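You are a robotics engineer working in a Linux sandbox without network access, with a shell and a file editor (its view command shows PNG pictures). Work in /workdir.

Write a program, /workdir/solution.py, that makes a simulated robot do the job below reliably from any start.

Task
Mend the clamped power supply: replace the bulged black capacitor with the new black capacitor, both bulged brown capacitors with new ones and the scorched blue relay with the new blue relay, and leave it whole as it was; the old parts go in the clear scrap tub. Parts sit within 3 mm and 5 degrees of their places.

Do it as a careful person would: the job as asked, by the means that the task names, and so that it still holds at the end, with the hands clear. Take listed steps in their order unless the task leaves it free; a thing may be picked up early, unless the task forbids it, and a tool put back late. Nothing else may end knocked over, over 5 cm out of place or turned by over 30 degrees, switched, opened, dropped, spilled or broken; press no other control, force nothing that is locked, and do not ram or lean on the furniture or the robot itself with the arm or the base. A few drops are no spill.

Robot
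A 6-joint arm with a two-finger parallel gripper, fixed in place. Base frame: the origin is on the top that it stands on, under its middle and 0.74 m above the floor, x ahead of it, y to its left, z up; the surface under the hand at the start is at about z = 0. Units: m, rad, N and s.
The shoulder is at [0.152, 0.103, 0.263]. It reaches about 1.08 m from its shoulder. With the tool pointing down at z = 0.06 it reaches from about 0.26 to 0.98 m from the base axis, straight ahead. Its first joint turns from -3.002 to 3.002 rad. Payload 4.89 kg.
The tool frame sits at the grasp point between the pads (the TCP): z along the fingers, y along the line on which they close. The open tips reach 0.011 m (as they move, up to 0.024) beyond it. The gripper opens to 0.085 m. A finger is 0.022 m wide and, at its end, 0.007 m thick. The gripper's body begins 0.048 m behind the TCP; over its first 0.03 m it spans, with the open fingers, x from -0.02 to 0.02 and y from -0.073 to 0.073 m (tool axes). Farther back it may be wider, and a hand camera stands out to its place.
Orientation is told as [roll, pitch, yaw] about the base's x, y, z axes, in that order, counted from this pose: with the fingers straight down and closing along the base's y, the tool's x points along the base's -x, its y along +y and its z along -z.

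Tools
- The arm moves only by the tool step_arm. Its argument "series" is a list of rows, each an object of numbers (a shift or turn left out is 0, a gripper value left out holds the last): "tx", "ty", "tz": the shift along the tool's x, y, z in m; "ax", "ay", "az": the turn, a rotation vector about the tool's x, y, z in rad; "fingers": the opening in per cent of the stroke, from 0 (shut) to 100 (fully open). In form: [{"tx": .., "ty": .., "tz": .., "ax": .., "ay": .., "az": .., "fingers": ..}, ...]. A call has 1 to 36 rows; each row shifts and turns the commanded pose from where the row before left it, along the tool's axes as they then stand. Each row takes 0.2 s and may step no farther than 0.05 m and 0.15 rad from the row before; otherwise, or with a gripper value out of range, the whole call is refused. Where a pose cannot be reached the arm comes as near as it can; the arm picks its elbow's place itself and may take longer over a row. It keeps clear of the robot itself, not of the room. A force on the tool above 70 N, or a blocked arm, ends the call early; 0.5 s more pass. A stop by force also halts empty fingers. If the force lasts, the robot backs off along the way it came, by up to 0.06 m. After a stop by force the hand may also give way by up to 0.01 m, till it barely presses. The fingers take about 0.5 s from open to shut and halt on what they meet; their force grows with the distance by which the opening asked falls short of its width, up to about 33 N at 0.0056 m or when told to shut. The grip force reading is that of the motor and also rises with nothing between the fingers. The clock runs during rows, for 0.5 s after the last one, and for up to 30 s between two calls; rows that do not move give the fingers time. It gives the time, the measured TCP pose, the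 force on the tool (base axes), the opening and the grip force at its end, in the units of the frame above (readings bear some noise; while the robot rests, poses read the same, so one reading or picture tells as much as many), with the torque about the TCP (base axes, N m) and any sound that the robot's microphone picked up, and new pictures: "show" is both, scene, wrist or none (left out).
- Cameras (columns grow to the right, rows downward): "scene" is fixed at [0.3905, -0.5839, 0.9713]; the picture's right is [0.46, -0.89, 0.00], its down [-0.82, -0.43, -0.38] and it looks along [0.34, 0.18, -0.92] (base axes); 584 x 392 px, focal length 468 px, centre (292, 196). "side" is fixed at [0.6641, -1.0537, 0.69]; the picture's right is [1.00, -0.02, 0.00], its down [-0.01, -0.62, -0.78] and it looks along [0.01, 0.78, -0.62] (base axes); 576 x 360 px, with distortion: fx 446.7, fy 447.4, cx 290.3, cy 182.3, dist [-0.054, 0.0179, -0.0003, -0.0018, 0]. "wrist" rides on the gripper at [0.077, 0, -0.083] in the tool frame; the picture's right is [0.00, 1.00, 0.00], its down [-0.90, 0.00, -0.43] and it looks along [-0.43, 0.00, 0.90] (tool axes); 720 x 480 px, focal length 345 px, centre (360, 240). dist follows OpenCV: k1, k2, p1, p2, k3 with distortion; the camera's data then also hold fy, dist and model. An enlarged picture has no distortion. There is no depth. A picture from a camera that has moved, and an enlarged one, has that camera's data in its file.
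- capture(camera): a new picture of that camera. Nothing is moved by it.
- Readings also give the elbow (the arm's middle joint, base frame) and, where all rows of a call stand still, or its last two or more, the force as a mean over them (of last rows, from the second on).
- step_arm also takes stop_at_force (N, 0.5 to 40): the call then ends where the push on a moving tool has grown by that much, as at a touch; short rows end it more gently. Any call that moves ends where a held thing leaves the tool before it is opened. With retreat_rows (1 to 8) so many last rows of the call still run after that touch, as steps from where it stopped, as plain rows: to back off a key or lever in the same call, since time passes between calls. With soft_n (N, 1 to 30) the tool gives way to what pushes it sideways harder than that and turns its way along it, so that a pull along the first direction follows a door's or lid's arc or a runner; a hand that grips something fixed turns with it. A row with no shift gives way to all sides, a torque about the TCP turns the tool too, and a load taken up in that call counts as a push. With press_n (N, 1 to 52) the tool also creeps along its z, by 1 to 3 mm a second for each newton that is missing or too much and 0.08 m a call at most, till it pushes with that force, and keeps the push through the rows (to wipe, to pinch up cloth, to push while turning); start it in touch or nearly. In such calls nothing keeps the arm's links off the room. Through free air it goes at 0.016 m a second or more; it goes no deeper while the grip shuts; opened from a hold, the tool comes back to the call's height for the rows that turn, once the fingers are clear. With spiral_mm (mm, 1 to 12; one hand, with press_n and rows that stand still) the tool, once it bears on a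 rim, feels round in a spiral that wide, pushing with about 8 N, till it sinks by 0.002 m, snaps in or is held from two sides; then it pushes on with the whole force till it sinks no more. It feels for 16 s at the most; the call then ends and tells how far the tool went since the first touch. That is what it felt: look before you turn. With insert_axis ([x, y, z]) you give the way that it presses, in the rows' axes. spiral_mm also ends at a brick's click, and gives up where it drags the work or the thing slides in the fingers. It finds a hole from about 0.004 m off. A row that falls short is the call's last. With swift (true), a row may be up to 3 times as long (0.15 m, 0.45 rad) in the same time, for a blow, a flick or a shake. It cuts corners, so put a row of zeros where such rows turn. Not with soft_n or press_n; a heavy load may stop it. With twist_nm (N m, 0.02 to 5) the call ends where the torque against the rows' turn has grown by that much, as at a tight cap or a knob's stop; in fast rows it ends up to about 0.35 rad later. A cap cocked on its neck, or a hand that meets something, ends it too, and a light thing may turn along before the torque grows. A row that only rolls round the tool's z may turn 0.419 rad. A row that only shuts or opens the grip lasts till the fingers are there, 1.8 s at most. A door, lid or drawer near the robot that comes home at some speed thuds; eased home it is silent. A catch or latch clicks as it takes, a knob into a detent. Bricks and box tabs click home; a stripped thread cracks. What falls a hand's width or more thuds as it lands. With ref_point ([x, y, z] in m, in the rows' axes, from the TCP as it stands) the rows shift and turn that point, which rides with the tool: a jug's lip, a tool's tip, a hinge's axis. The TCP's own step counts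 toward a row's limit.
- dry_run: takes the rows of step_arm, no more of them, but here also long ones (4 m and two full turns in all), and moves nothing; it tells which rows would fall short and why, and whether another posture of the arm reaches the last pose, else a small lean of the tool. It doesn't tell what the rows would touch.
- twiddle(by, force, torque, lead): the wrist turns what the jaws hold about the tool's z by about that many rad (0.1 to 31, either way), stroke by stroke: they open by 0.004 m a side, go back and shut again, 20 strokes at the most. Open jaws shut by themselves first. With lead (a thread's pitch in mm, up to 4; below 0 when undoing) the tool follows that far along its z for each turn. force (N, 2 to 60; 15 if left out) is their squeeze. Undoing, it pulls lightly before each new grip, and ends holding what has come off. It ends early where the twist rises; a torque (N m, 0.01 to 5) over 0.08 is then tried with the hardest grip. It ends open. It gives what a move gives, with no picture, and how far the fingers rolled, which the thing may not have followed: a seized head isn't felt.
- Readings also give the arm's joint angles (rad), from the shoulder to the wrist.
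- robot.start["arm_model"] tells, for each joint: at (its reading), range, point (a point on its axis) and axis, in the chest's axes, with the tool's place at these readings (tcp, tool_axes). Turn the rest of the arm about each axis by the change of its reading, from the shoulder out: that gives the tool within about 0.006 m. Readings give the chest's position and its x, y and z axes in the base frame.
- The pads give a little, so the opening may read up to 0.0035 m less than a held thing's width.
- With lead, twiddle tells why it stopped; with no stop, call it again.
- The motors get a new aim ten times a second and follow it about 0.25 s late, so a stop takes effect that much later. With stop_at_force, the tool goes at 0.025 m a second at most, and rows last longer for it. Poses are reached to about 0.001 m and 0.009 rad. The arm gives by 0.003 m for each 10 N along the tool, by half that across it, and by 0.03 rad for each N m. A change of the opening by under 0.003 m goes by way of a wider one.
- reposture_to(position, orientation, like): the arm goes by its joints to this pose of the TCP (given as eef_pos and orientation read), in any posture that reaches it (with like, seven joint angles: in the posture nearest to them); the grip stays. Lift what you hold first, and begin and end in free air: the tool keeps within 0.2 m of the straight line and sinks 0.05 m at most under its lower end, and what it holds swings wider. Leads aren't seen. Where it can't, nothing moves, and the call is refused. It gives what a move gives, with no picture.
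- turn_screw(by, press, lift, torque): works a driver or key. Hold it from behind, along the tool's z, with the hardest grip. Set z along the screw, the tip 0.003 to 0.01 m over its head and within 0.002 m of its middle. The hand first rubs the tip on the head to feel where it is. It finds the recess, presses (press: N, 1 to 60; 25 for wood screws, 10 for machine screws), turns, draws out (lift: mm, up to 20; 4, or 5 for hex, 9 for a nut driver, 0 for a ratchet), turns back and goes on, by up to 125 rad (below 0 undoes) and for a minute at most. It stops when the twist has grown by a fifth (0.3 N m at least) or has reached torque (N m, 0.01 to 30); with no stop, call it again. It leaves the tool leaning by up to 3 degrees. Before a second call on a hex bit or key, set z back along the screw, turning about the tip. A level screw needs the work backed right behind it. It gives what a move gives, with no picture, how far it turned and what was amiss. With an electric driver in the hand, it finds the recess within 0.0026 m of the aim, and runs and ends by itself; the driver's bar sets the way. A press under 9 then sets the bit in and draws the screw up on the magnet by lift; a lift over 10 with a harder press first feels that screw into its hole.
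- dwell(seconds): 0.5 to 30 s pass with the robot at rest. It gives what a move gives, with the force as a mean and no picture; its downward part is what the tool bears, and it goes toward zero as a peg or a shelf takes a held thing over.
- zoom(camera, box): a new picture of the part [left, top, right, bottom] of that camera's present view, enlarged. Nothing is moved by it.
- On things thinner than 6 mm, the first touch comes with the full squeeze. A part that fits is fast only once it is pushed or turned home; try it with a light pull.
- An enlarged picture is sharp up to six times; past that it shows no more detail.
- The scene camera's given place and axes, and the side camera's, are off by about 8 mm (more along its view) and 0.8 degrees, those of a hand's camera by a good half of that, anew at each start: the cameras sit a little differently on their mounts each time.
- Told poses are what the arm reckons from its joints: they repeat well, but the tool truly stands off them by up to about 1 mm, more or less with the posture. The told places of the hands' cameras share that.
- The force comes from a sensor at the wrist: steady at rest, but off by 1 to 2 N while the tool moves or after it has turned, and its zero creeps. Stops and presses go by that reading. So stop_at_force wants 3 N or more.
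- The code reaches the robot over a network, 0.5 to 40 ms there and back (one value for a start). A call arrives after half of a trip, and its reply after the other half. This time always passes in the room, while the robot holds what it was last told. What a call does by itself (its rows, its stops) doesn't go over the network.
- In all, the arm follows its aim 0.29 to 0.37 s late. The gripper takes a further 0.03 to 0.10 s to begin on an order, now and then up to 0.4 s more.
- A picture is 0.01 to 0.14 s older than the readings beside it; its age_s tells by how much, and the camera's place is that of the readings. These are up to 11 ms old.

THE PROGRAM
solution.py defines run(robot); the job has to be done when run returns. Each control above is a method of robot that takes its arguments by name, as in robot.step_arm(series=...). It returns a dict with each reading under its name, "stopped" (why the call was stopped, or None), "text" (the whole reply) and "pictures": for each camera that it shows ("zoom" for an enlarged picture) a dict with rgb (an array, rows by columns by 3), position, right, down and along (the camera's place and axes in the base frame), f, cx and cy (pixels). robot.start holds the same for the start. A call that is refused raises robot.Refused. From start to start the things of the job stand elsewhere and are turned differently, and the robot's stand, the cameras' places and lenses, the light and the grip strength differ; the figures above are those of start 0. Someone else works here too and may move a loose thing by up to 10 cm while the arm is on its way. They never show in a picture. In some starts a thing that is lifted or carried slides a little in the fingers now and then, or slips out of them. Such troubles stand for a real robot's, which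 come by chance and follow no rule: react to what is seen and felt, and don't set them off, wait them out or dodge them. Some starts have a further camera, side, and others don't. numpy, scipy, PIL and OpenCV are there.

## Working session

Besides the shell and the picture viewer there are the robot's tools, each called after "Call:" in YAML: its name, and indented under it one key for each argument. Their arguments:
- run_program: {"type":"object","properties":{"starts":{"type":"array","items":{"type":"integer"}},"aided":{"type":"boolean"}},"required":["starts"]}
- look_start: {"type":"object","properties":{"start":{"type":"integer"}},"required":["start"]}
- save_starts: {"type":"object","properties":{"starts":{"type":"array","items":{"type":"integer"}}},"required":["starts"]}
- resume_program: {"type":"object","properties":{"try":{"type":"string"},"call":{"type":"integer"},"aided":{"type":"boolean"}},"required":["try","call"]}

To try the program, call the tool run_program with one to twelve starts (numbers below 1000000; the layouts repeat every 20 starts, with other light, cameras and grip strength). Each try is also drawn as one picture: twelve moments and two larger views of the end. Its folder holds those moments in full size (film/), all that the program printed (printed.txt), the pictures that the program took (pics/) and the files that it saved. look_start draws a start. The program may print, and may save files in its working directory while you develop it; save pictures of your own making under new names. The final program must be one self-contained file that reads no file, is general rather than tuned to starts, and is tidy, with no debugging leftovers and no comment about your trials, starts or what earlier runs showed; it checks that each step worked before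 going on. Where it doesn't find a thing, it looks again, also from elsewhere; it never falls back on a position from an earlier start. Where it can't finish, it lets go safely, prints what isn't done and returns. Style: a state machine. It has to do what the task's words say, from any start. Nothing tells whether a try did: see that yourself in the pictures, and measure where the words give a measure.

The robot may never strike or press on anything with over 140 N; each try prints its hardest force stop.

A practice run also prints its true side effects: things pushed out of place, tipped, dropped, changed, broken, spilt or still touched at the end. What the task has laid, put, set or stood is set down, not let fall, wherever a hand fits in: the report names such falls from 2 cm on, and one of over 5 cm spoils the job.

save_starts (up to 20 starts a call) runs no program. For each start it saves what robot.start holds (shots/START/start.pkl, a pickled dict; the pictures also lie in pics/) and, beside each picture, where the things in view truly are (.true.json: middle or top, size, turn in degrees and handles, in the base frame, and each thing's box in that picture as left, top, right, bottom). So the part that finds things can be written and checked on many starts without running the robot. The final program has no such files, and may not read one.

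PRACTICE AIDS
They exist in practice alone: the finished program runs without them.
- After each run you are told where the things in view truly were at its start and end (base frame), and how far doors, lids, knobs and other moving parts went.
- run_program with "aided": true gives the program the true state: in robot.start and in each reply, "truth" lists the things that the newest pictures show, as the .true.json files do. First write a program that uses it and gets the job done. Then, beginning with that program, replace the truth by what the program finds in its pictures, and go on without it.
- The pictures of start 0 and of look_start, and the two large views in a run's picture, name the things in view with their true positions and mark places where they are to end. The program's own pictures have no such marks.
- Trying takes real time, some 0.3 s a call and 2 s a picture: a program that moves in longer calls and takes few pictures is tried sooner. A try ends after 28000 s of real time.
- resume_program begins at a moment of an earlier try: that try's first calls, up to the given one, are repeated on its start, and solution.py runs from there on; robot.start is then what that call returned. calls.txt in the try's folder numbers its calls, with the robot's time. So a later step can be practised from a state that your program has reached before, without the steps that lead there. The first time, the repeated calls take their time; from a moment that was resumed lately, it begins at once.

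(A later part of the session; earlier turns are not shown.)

View /workdir/pics/m_scene_0.png

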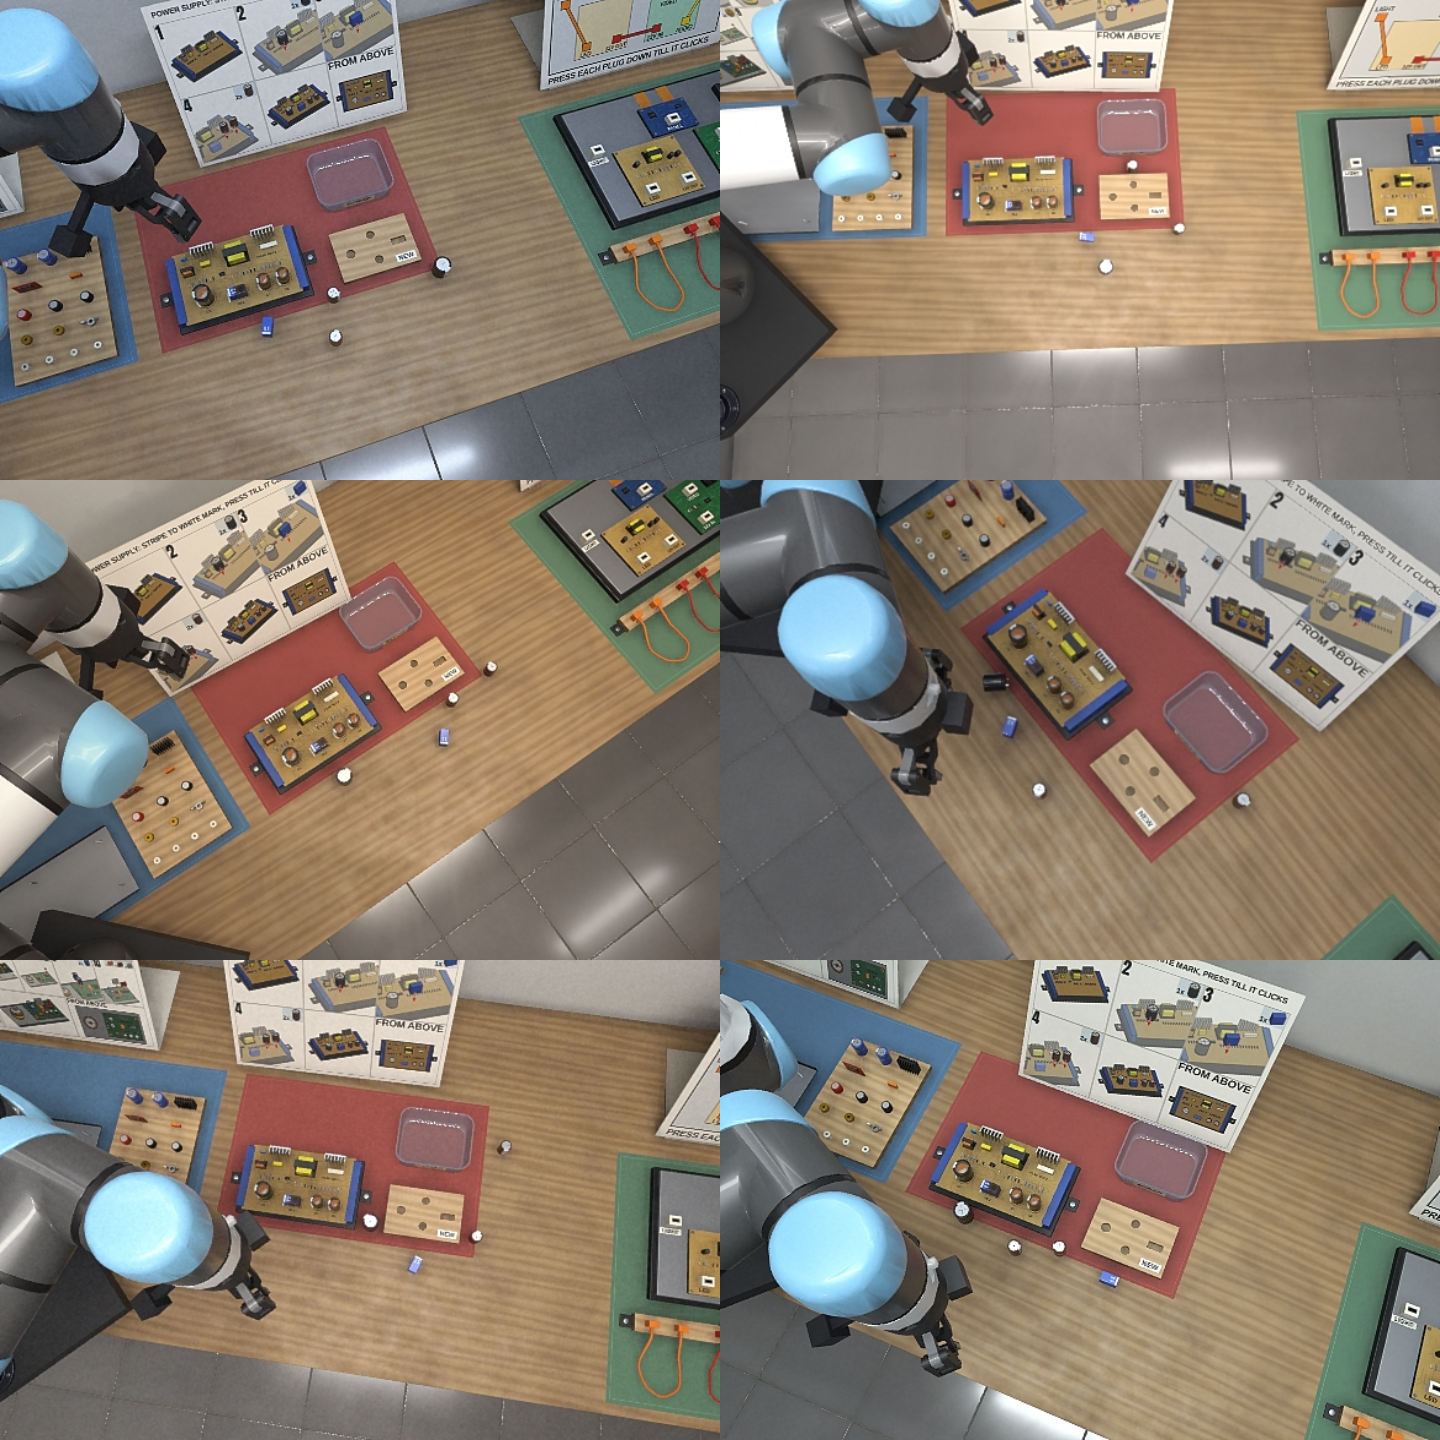

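View /workdir/pics/m_scene_1.png

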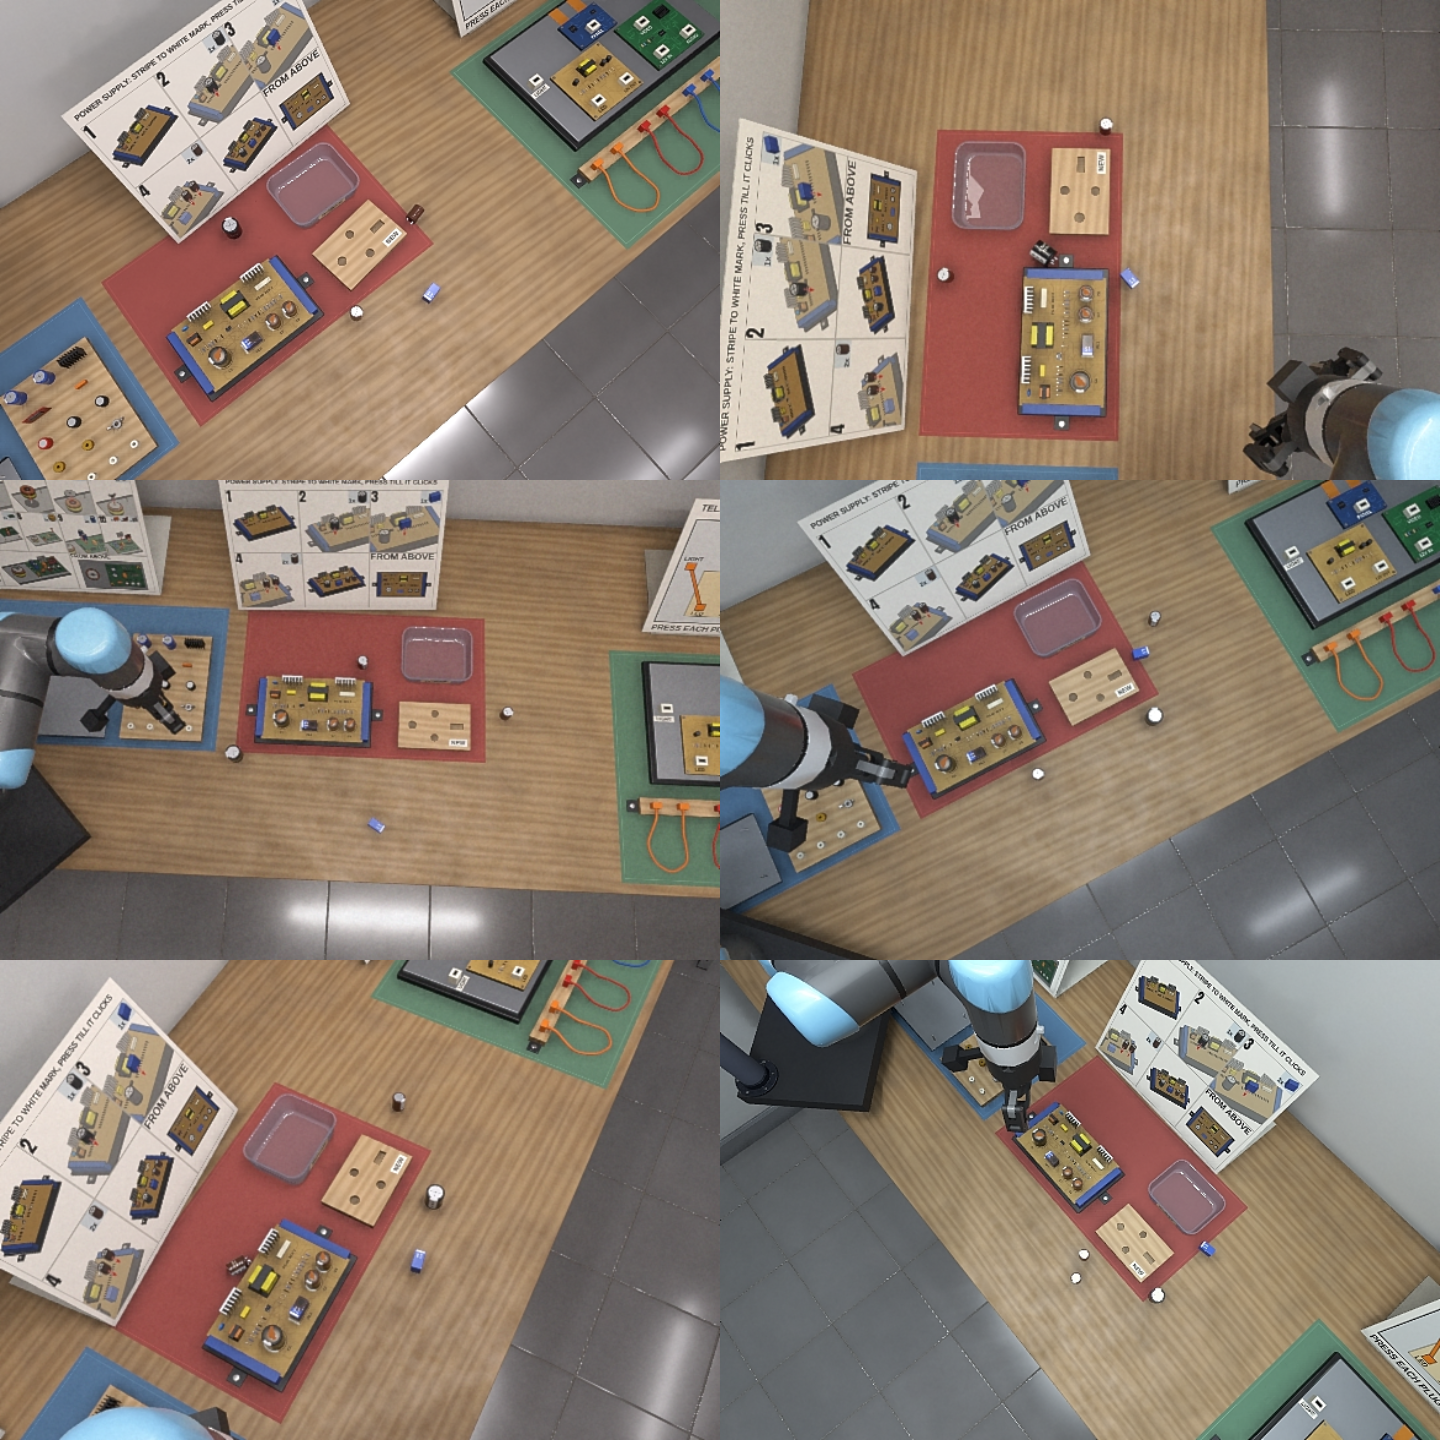

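View /workdir/pics/m_scene_2.png

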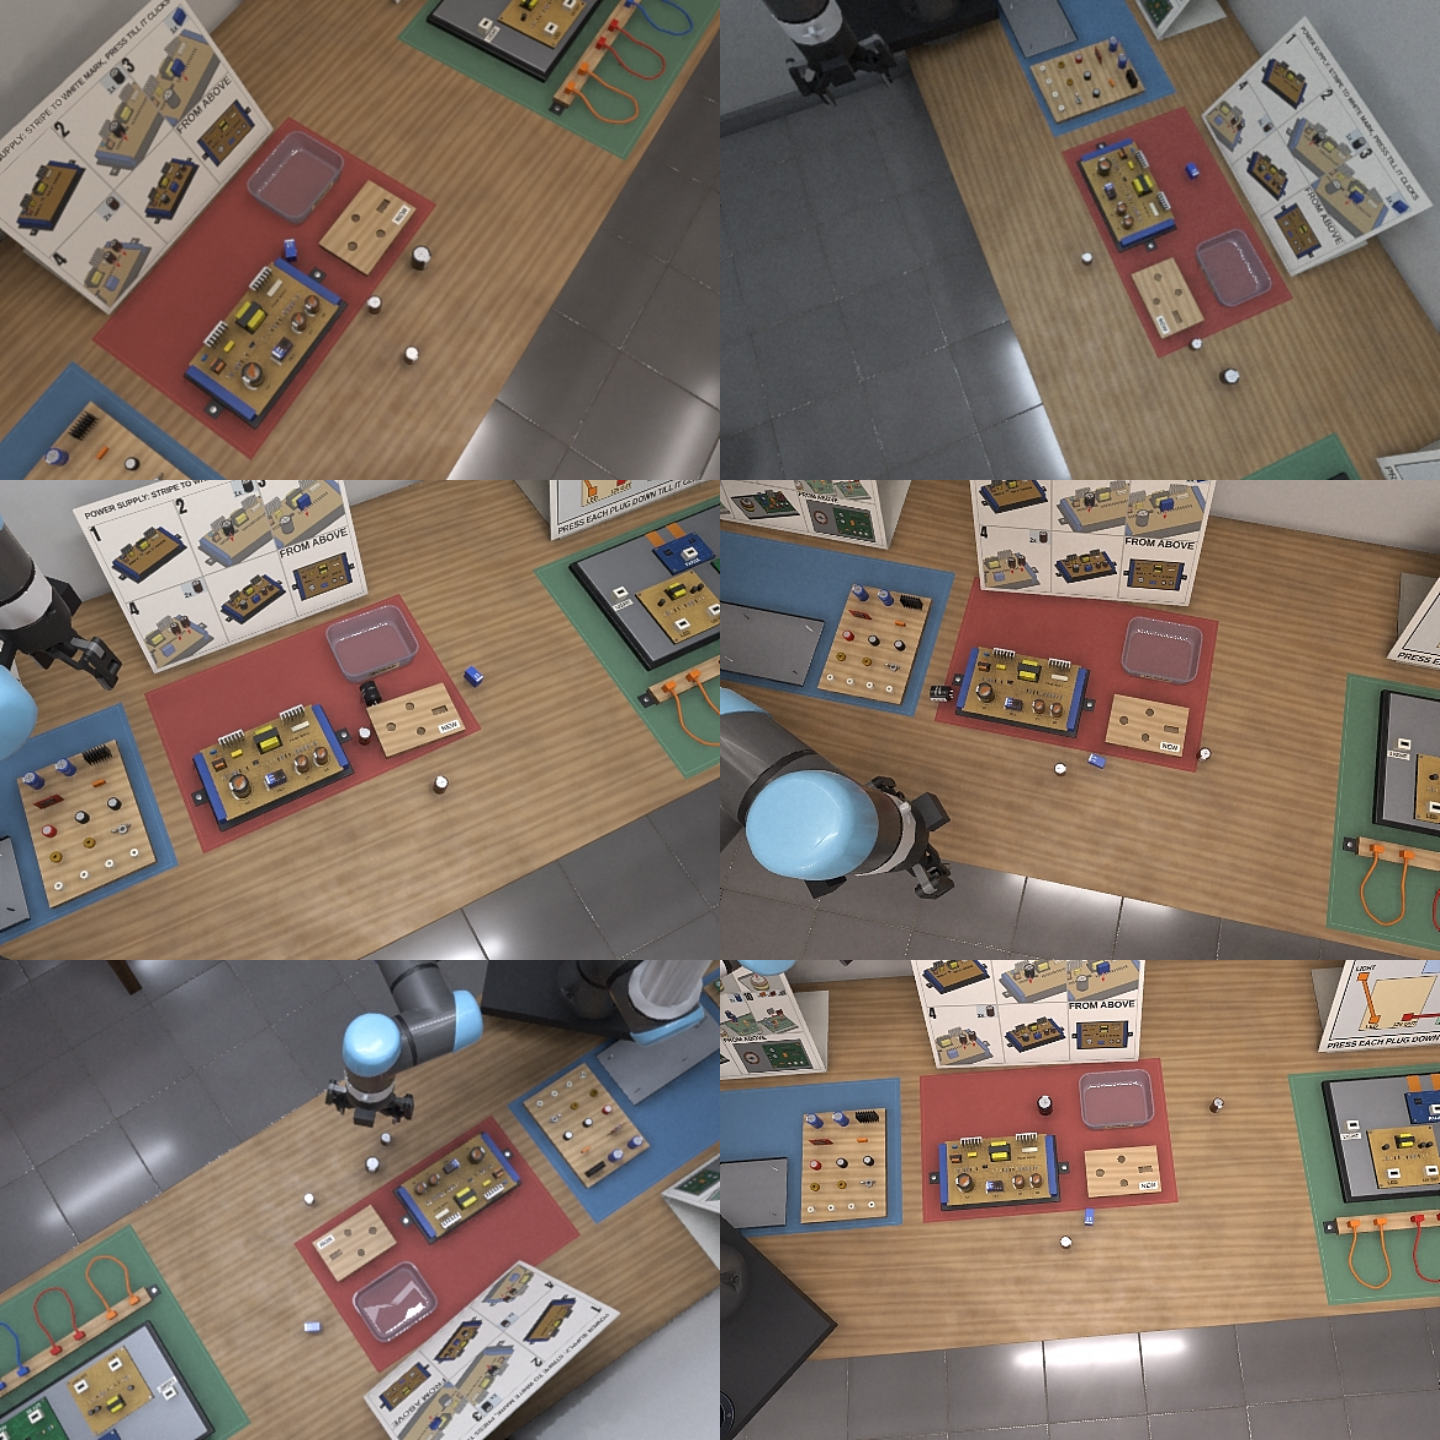

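```bash
cd /workdir; cat > solution.py <<'E'
import numpy as np, cv2, pickle
from scipy.spatial.transform import Rotation as Rot
R0=np.diag([-1.,1,-1])
def Rz(a): return Rot.from_euler('z',a).as_matrix()
class Arm:
    def __init__(s,robot):
        s.r=robot; s.take(robot.start); s.p=s.mp.copy(); s.R=s.mR.copy()
    def take(s,o):
        s.o=o; s.mp=np.array(o['eef_pos']); s.mR=Rot.from_euler('xyz',o['orientation']).as_matrix()@R0
    def go(s,p,R,f=None,step=0.045,**kw):
        p=np.array(p,float)
        rv=Rot.from_matrix(s.R.T@R).as_rotvec()
        n=int(max(1,np.ceil(np.linalg.norm(p-s.p)/step),np.ceil(np.linalg.norm(rv)/0.14)))
        rows=[];Rc=s.R
        for i in range(n):
            d=Rc.T@(p-s.p)/n
            row=dict(tx=d[0],ty=d[1],tz=d[2],ax=rv[0]/n,ay=rv[1]/n,az=rv[2]/n)
            if f is not None: row['fingers']=f
            rows.append({k:float(v) for k,v in row.items()}); Rc=Rc@Rot.from_rotvec(rv/n).as_matrix()
        o=s.r.step_arm(series=rows,**kw); s.take(o); s.p=p; s.R=R
        print('go',p.round(4),'->',o['text'])
        return o
def run(robot):
    a=Arm(robot)
    T={}
    for t in robot.start['truth']['things'] if isinstance(robot.start['truth'],dict) else robot.start['truth']:
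        T.setdefault(t['name'],[]).append(t)
    print(robot.start['truth'])
    def view(P,yaw,h,half=60,back=0.0):
        R=Rz(yaw)@R0
        P=np.array(P)
        p=P+np.array([0,0,h])-Rz(yaw)@np.array([back,0,0])
        a.go(p,R)
        pic=robot.capture(camera='wrist')['pictures']['wrist']
        d=P-pic['position']; z=d@pic['along']
        u=pic['cx']+pic['f']*(d@pic['right'])/z; v=pic['cy']+pic['f']*(d@pic['down'])/z
        o=robot.zoom(camera='wrist',box=[int(u-half*1.5),int(v-half),int(u+half*1.5),int(v+half)])
        print({k:(v if k!='rgb' else v.shape) for k,v in o['pictures']['zoom'].items()})
    o=robot.zoom(camera='side',box=[310,40,530,230])
    c=np.array(T['scorched blue relay'][0]['centre'])
    view(c,np.pi/4,0.15,100)
    view(T['bulged black capacitor'][0]['centre'],np.pi/4,0.07,60)
    view(T['scorched blue relay'][0]['centre'],np.pi/4,0.07,60)
    view(T['bulged brown capacitor'][0]['centre'],np.pi/4,0.07,60)
    view(T['new blue relay'][0]['centre'],np.pi/4,0.08,50)
    view(T['new brown capacitor'][0]['centre'],np.pi/4,0.08,50)
    view(T['new brown capacitor'][1]['centre'],np.pi/4,0.08,50)
    view(T['new black capacitor'][0]['centre'],np.pi/4,0.08,50)
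    a.go([0.6,-0.3,0.25],Rz(np.pi/4)@Rot.from_euler('y',-0.7).as_matrix()@R0,show='wrist')
    robot.zoom(camera='wrist',box=[120,60,600,380])
E
```

```text
(no output)
```

Call:
run_program:
  starts: [0]
  aided: true

```text
start 0: the program ran to its end; ended at 13 s after 27 calls; force stops 0; side effects: none; picture: runs/002_start0/film.png
truly, at the start (base frame, m): new black capacitor middle [0.761, -0.571, 0.021], turned 67.0 degrees; new brown capacitor middle [0.566, -0.465, 0.018], turned -167.0 degrees; new brown capacitor middle [0.631, -0.426, 0.018], turned 104.0 degrees; new blue relay middle [0.531, -0.354, 0.015], turned 25.0 degrees; bulged black capacitor middle [0.525, -0.239, 0.045], turned -45.0 degrees; bulged brown capacitor middle [0.593, -0.315, 0.042], turned -45.0 degrees; bulged brown capacitor middle [0.616, -0.338, 0.042], turned -45.0 degrees; scorched blue relay middle [0.557, -0.285, 0.04], turned -45.0 degrees; tub top [0.849, -0.346, 0.004], turned -45.0 degrees; white spacer middle [0.377, -0.123, 0.02], turned -45.0 degrees; wing nut middle [0.404, -0.086, 0.023], turned -45.0 degrees; black knob middle [0.436, -0.054, 0.022], turned -45.0 degrees; white spacer middle [0.35, -0.095, 0.02], turned -45.0 degrees; orange blade fuse middle [0.459, -0.013, 0.017], turned -45.0 degrees; black heat sink middle [0.5, 0.009, 0.026], turned -45.0 degrees; brass thumb nut middle [0.368, -0.049, 0.021], turned -45.0 degrees
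truly, at the end (base frame, m): new black capacitor middle [0.761, -0.571, 0.021], turned 67.0 degrees; new brown capacitor middle [0.566, -0.465, 0.018], turned -167.0 degrees; new brown capacitor middle [0.631, -0.426, 0.018], turned 104.0 degrees; new blue relay middle [0.531, -0.354, 0.015], turned 25.0 degrees; bulged black capacitor middle [0.525, -0.239, 0.045], turned -45.0 degrees; bulged brown capacitor middle [0.593, -0.315, 0.042], turned -45.0 degrees; bulged brown capacitor middle [0.616, -0.338, 0.042], turned -45.0 degrees; scorched blue relay middle [0.557, -0.285, 0.04], turned -45.0 degrees; tub top [0.849, -0.346, 0.004], turned -45.0 degrees; new parts block middle [0.746, -0.449, 0.007], turned -45.0 degrees; clear scrap tub middle [0.849, -0.346, 0.023], turned -45.0 degrees; white spacer middle [0.377, -0.123, 0.02], turned -45.0 degrees; wing nut middle [0.404, -0.086, 0.023], turned -45.0 degrees; black knob middle [0.436, -0.054, 0.022], turned -45.0 degrees; black heat sink middle [0.5, 0.009, 0.026], turned -45.0 degrees; orange blade fuse middle [0.459, -0.013, 0.017], turned -45.0 degrees
 0.04, 0.01]
gripper_width: 0.0851
grasp_force: 0.0
joint angles: [-0.939, 0.695, 0.0, 1.564, 2.253, 1.569, -1.726]
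elbow: [0.226, -0.2161, 0.5889]
joints allow a turn about the tool's z of: [4.712, -1.222]
chest position: [0.0001, -0.0001, 0.263]
chest axes: [[1.0, -0.0001, 0.0], [0.0001, 1.0, 0.0], [0.0, 0.0, 1.0]]
{'position': array([ 0.5126, -0.5191,  0.1803]), 'right': array([-0.706 ,  0.7082,  0.0051]), 'down': array([0.6404, 0.6353, 0.4317]), 'along': array([ 0.3025,  0.308 , -0.9021]), 'f': 1657.5, 'cx': 364.8, 'cy': 254.4, 'age_s': 0.034, 'rgb': (480, 720, 3)}
go [ 0.631 -0.426  0.098] -> time_s: 9.2
eef_pos: [0.6307, -0.4258, 0.0977]
orientation: [0.005, 0.002, 0.785]
wrist_force: [-0.2, -1.2, 1.2]
ft_torque: [0.25, 0.05, 0.02]
gripper_width: 0.0851
grasp_force: 0.0
joint angles: [-0.829, 0.742, 0.0, 1.475, 2.211, 1.573, -1.616]
elbow: [0.259, -0.2069, 0.5763]
joints allow a turn about the tool's z of: [4.538, -1.396]
chest position: [0.0001, -0.0001, 0.263]
chest axes: [[1.0, 0.0001, 0.0], [-0.0001, 1.0, 0.0], [0.0, 0.0, 1.0]]
{'position': array([ 0.5775, -0.48  ,  0.181 ]), 'right': array([-0.7061,  0.7081,  0.003 ]), 'down': array([0.6406, 0.6368, 0.429 ]), 'along': array([ 0.3019,  0.3049, -0.9033]), 'f': 1657.5, 'cx': 364.8, 'cy': 254.4, 'age_s': 0.031, 'rgb': (480, 720, 3)}
go [ 0.761 -0.571  0.101] -> time_s: 10.9
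eef_pos: [0.761, -0.5707, 0.1012]
orientation: [0.005, 0.0, 0.785]
wrist_force: [-0.2, -0.9, 1.8]
ft_torque: [0.2, 0.05, 0.01]
gripper_width: 0.0851
grasp_force: 0.0
joint angles: [-0.833, 1.269, 0.0, 0.417, 1.682, 1.571, -1.618]
elbow: [0.338, -0.2949, 0.389]
joints allow a turn about the tool's z of: [4.538, -1.396]
chest position: [0.0001, -0.0001, 0.263]
chest axes: [[1.0, 0.0, 0.0], [0.0, 1.0, 0.0], [0.0, 0.0, 1.0]]
{'position': array([ 0.7075, -0.6252,  0.1841]), 'right': array([-0.706 ,  0.7082,  0.0042]), 'down': array([0.6404, 0.636 , 0.4305]), 'along': array([ 0.3023,  0.3066, -0.9026]), 'f': 1657.5, 'cx': 364.8, 'cy': 254.4, 'age_s': 0.018, 'rgb': (480, 720, 3)}
go [ 0.6  -0.3   0.25] -> time_s: 13.3
eef_pos: [0.6003, -0.2994, 0.2499]
orientation: [-0.002, -0.7, 0.782]
wrist_force: [0.3, -0.9, 0.5]
ft_torque: [0.2, 0.1, 0.15]
gripper_width: 0.0851
grasp_force: 0.0
joint angles: [-0.99, 0.356, 0.0, 1.78, 1.972, 0.887, -1.829]
elbow: [0.1471, -0.1199, 0.6609]
joints allow a turn about the tool's z of: [4.887, -1.222]
chest position: [0.0001, -0.0001, 0.263]
chest axes: [[1.0, 0.0, 0.0], [0.0, 1.0, 0.0], [0.0, 0.0, 1.0]]
```

```bash
cd /workdir; ls runs/002_start0 runs/002_start0/pics; head -c 1500 runs/002_start0/printed.txt; cat runs/002_start0/calls.txt | head -8
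cat > mont.py <<'E'
import sys, cv2, numpy as np
out=sys.argv[1]; cols=int(sys.argv[2]); w=int(sys.argv[3]); fs=sys.argv[4:]
ims=[]
for f in fs:
    i=cv2.imread(f); h=w*2//3
    s=min(w/i.shape[1],h/i.shape[0]); i=cv2.resize(i,None,fx=s,fy=s,interpolation=cv2.INTER_AREA if s<1 else cv2.INTER_CUBIC)
    c=np.zeros((h,w,3),np.uint8); c[:i.shape[0],:i.shape[1]]=i[:h,:w]
    cv2.putText(c,'/'.join(f.split('/')[-3::2])[-40:],(3,14),0,0.45,(0,255,255),1); ims.append(c)
while len(ims)%cols: ims.append(ims[0]*0)
cv2.imwrite(out,np.vstack([np.hstack(ims[i:i+cols]) for i in range(0,len(ims),cols)]))
E
python3 mont.py pics/a.png 2 720 $(ls runs/002_start0/pics/*zoom*.png | head -6);python3 mont.py pics/b.png 2 720 $(ls runs/002_start0/pics/*zoom*.png | tail -4) $(ls runs/002_start0/pics/*wrist.png | sed -n '2,3p')
```

```text
runs/002_start0:
calls.txt
film
film.png
pics
printed.txt
solution.py

runs/002_start0/pics:
000_scene.json
000_scene.png
000_side.json
000_side.png
000_wrist.json
000_wrist.png
001_zoom.json
001_zoom.png
003_wrist.json
003_wrist.png
004_zoom.json
004_zoom.png
006_wrist.json
006_wrist.png
007_zoom.json
007_zoom.png
009_wrist.json
009_wrist.png
010_zoom.json
010_zoom.png
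013_wrist.json
013_wrist.png
014_zoom.json
014_zoom.png
016_wrist.json
016_wrist.png
017_zoom.json
017_zoom.png
019_wrist.json
019_wrist.png
020_zoom.json
020_zoom.png
022_wrist.json
022_wrist.png
023_zoom.json
023_zoom.png
026_wrist.json
026_wrist.png
027_zoom.json
027_zoom.png
028_wrist.json
028_wrist.png
029_zoom.json
029_zoom.png
[{'name': 'new black capacitor', 'centre': [0.761, -0.571, 0.021], 'size': [0.03, 0.03, 0.041], 'yaw': 67.0, 'tilt': 0, 'foot_top_z': [0.0, 0.041]}, {'name': 'new brown capacitor', 'centre': [0.566, -0.465, 0.018], 'size': [0.022, 0.022, 0.036], 'yaw': -167.0, 'tilt': 0, 'foot_top_z': [0.0, 0.036]}, {'name': 'new brown capacitor', 'centre': [0.631, -0.426, 0.018], 'size': [0.022, 0.022, 0.036], 'yaw': 104.0, 'tilt': 0, 'foot_top_z': [0.0, 0.036]}, {'name': 'new blue relay', 'centre': [0.531, -0.354, 0.015], 'size': [0.03, 0.016, 0.029], 'yaw': 25.0, 'tilt': 0, 'foot_top_z': [0.0, 0.029]}, {'name': 'bulged black capacitor', 'centre': [0.525, -0.239, 0.045], 'size': [0.03, 0.03, 0.041], 'yaw': -45.0, 'tilt': 0, 'foot_top_z': [0.024, 0.065]}, {'name': 'bulged brown capacitor', 'centre': [0.593, -0.315, 0.042], 'size': [0.022, 0.022, 0.036], 'yaw': -45.0, 'tilt': 0, 'foot_top_z': [0.024, 0.06]}, {'name': 'bulged brown capacitor', 'centre': [0.616, -0.338, 0.042], 'size': [0.022, 0.022, 0.036], 'yaw': -45.0, 'tilt': 0, 'foot_top_z': [0.024, 0.06]}, {'name': 'scorched blue relay', 'centre': [0.557, -0.285, 0.04], 'size': [0.03, 0.016, 0.029], 'yaw': -45.0, 'tilt': 0, 'foot_top_z': [0.025, 0.054]}, {'name': 'tub', 'top': [0.849, -0.346, 0.004], 'size': [0.126, 0.096], 'yaw': -45.0}, {'name': 'white spacer', 'centre': [0.377, -0.123, 0.02], 'size': [0.012, 0.012, 0.012], 'yaw': -45.0, 'tilt': 0, 'foot_top_z': [0.014, 0.026]}, {'name': 'wing nut', 'centre':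 [0.404, -0.086, 0.023], 'si1 0.0 s zoom
2 1.9 s step_arm
3 1.9 s capture
4 1.9 s zoom
5 3.3 s step_arm
6 3.3 s capture
7 3.3 s zoom
8 4.4 s step_arm
```

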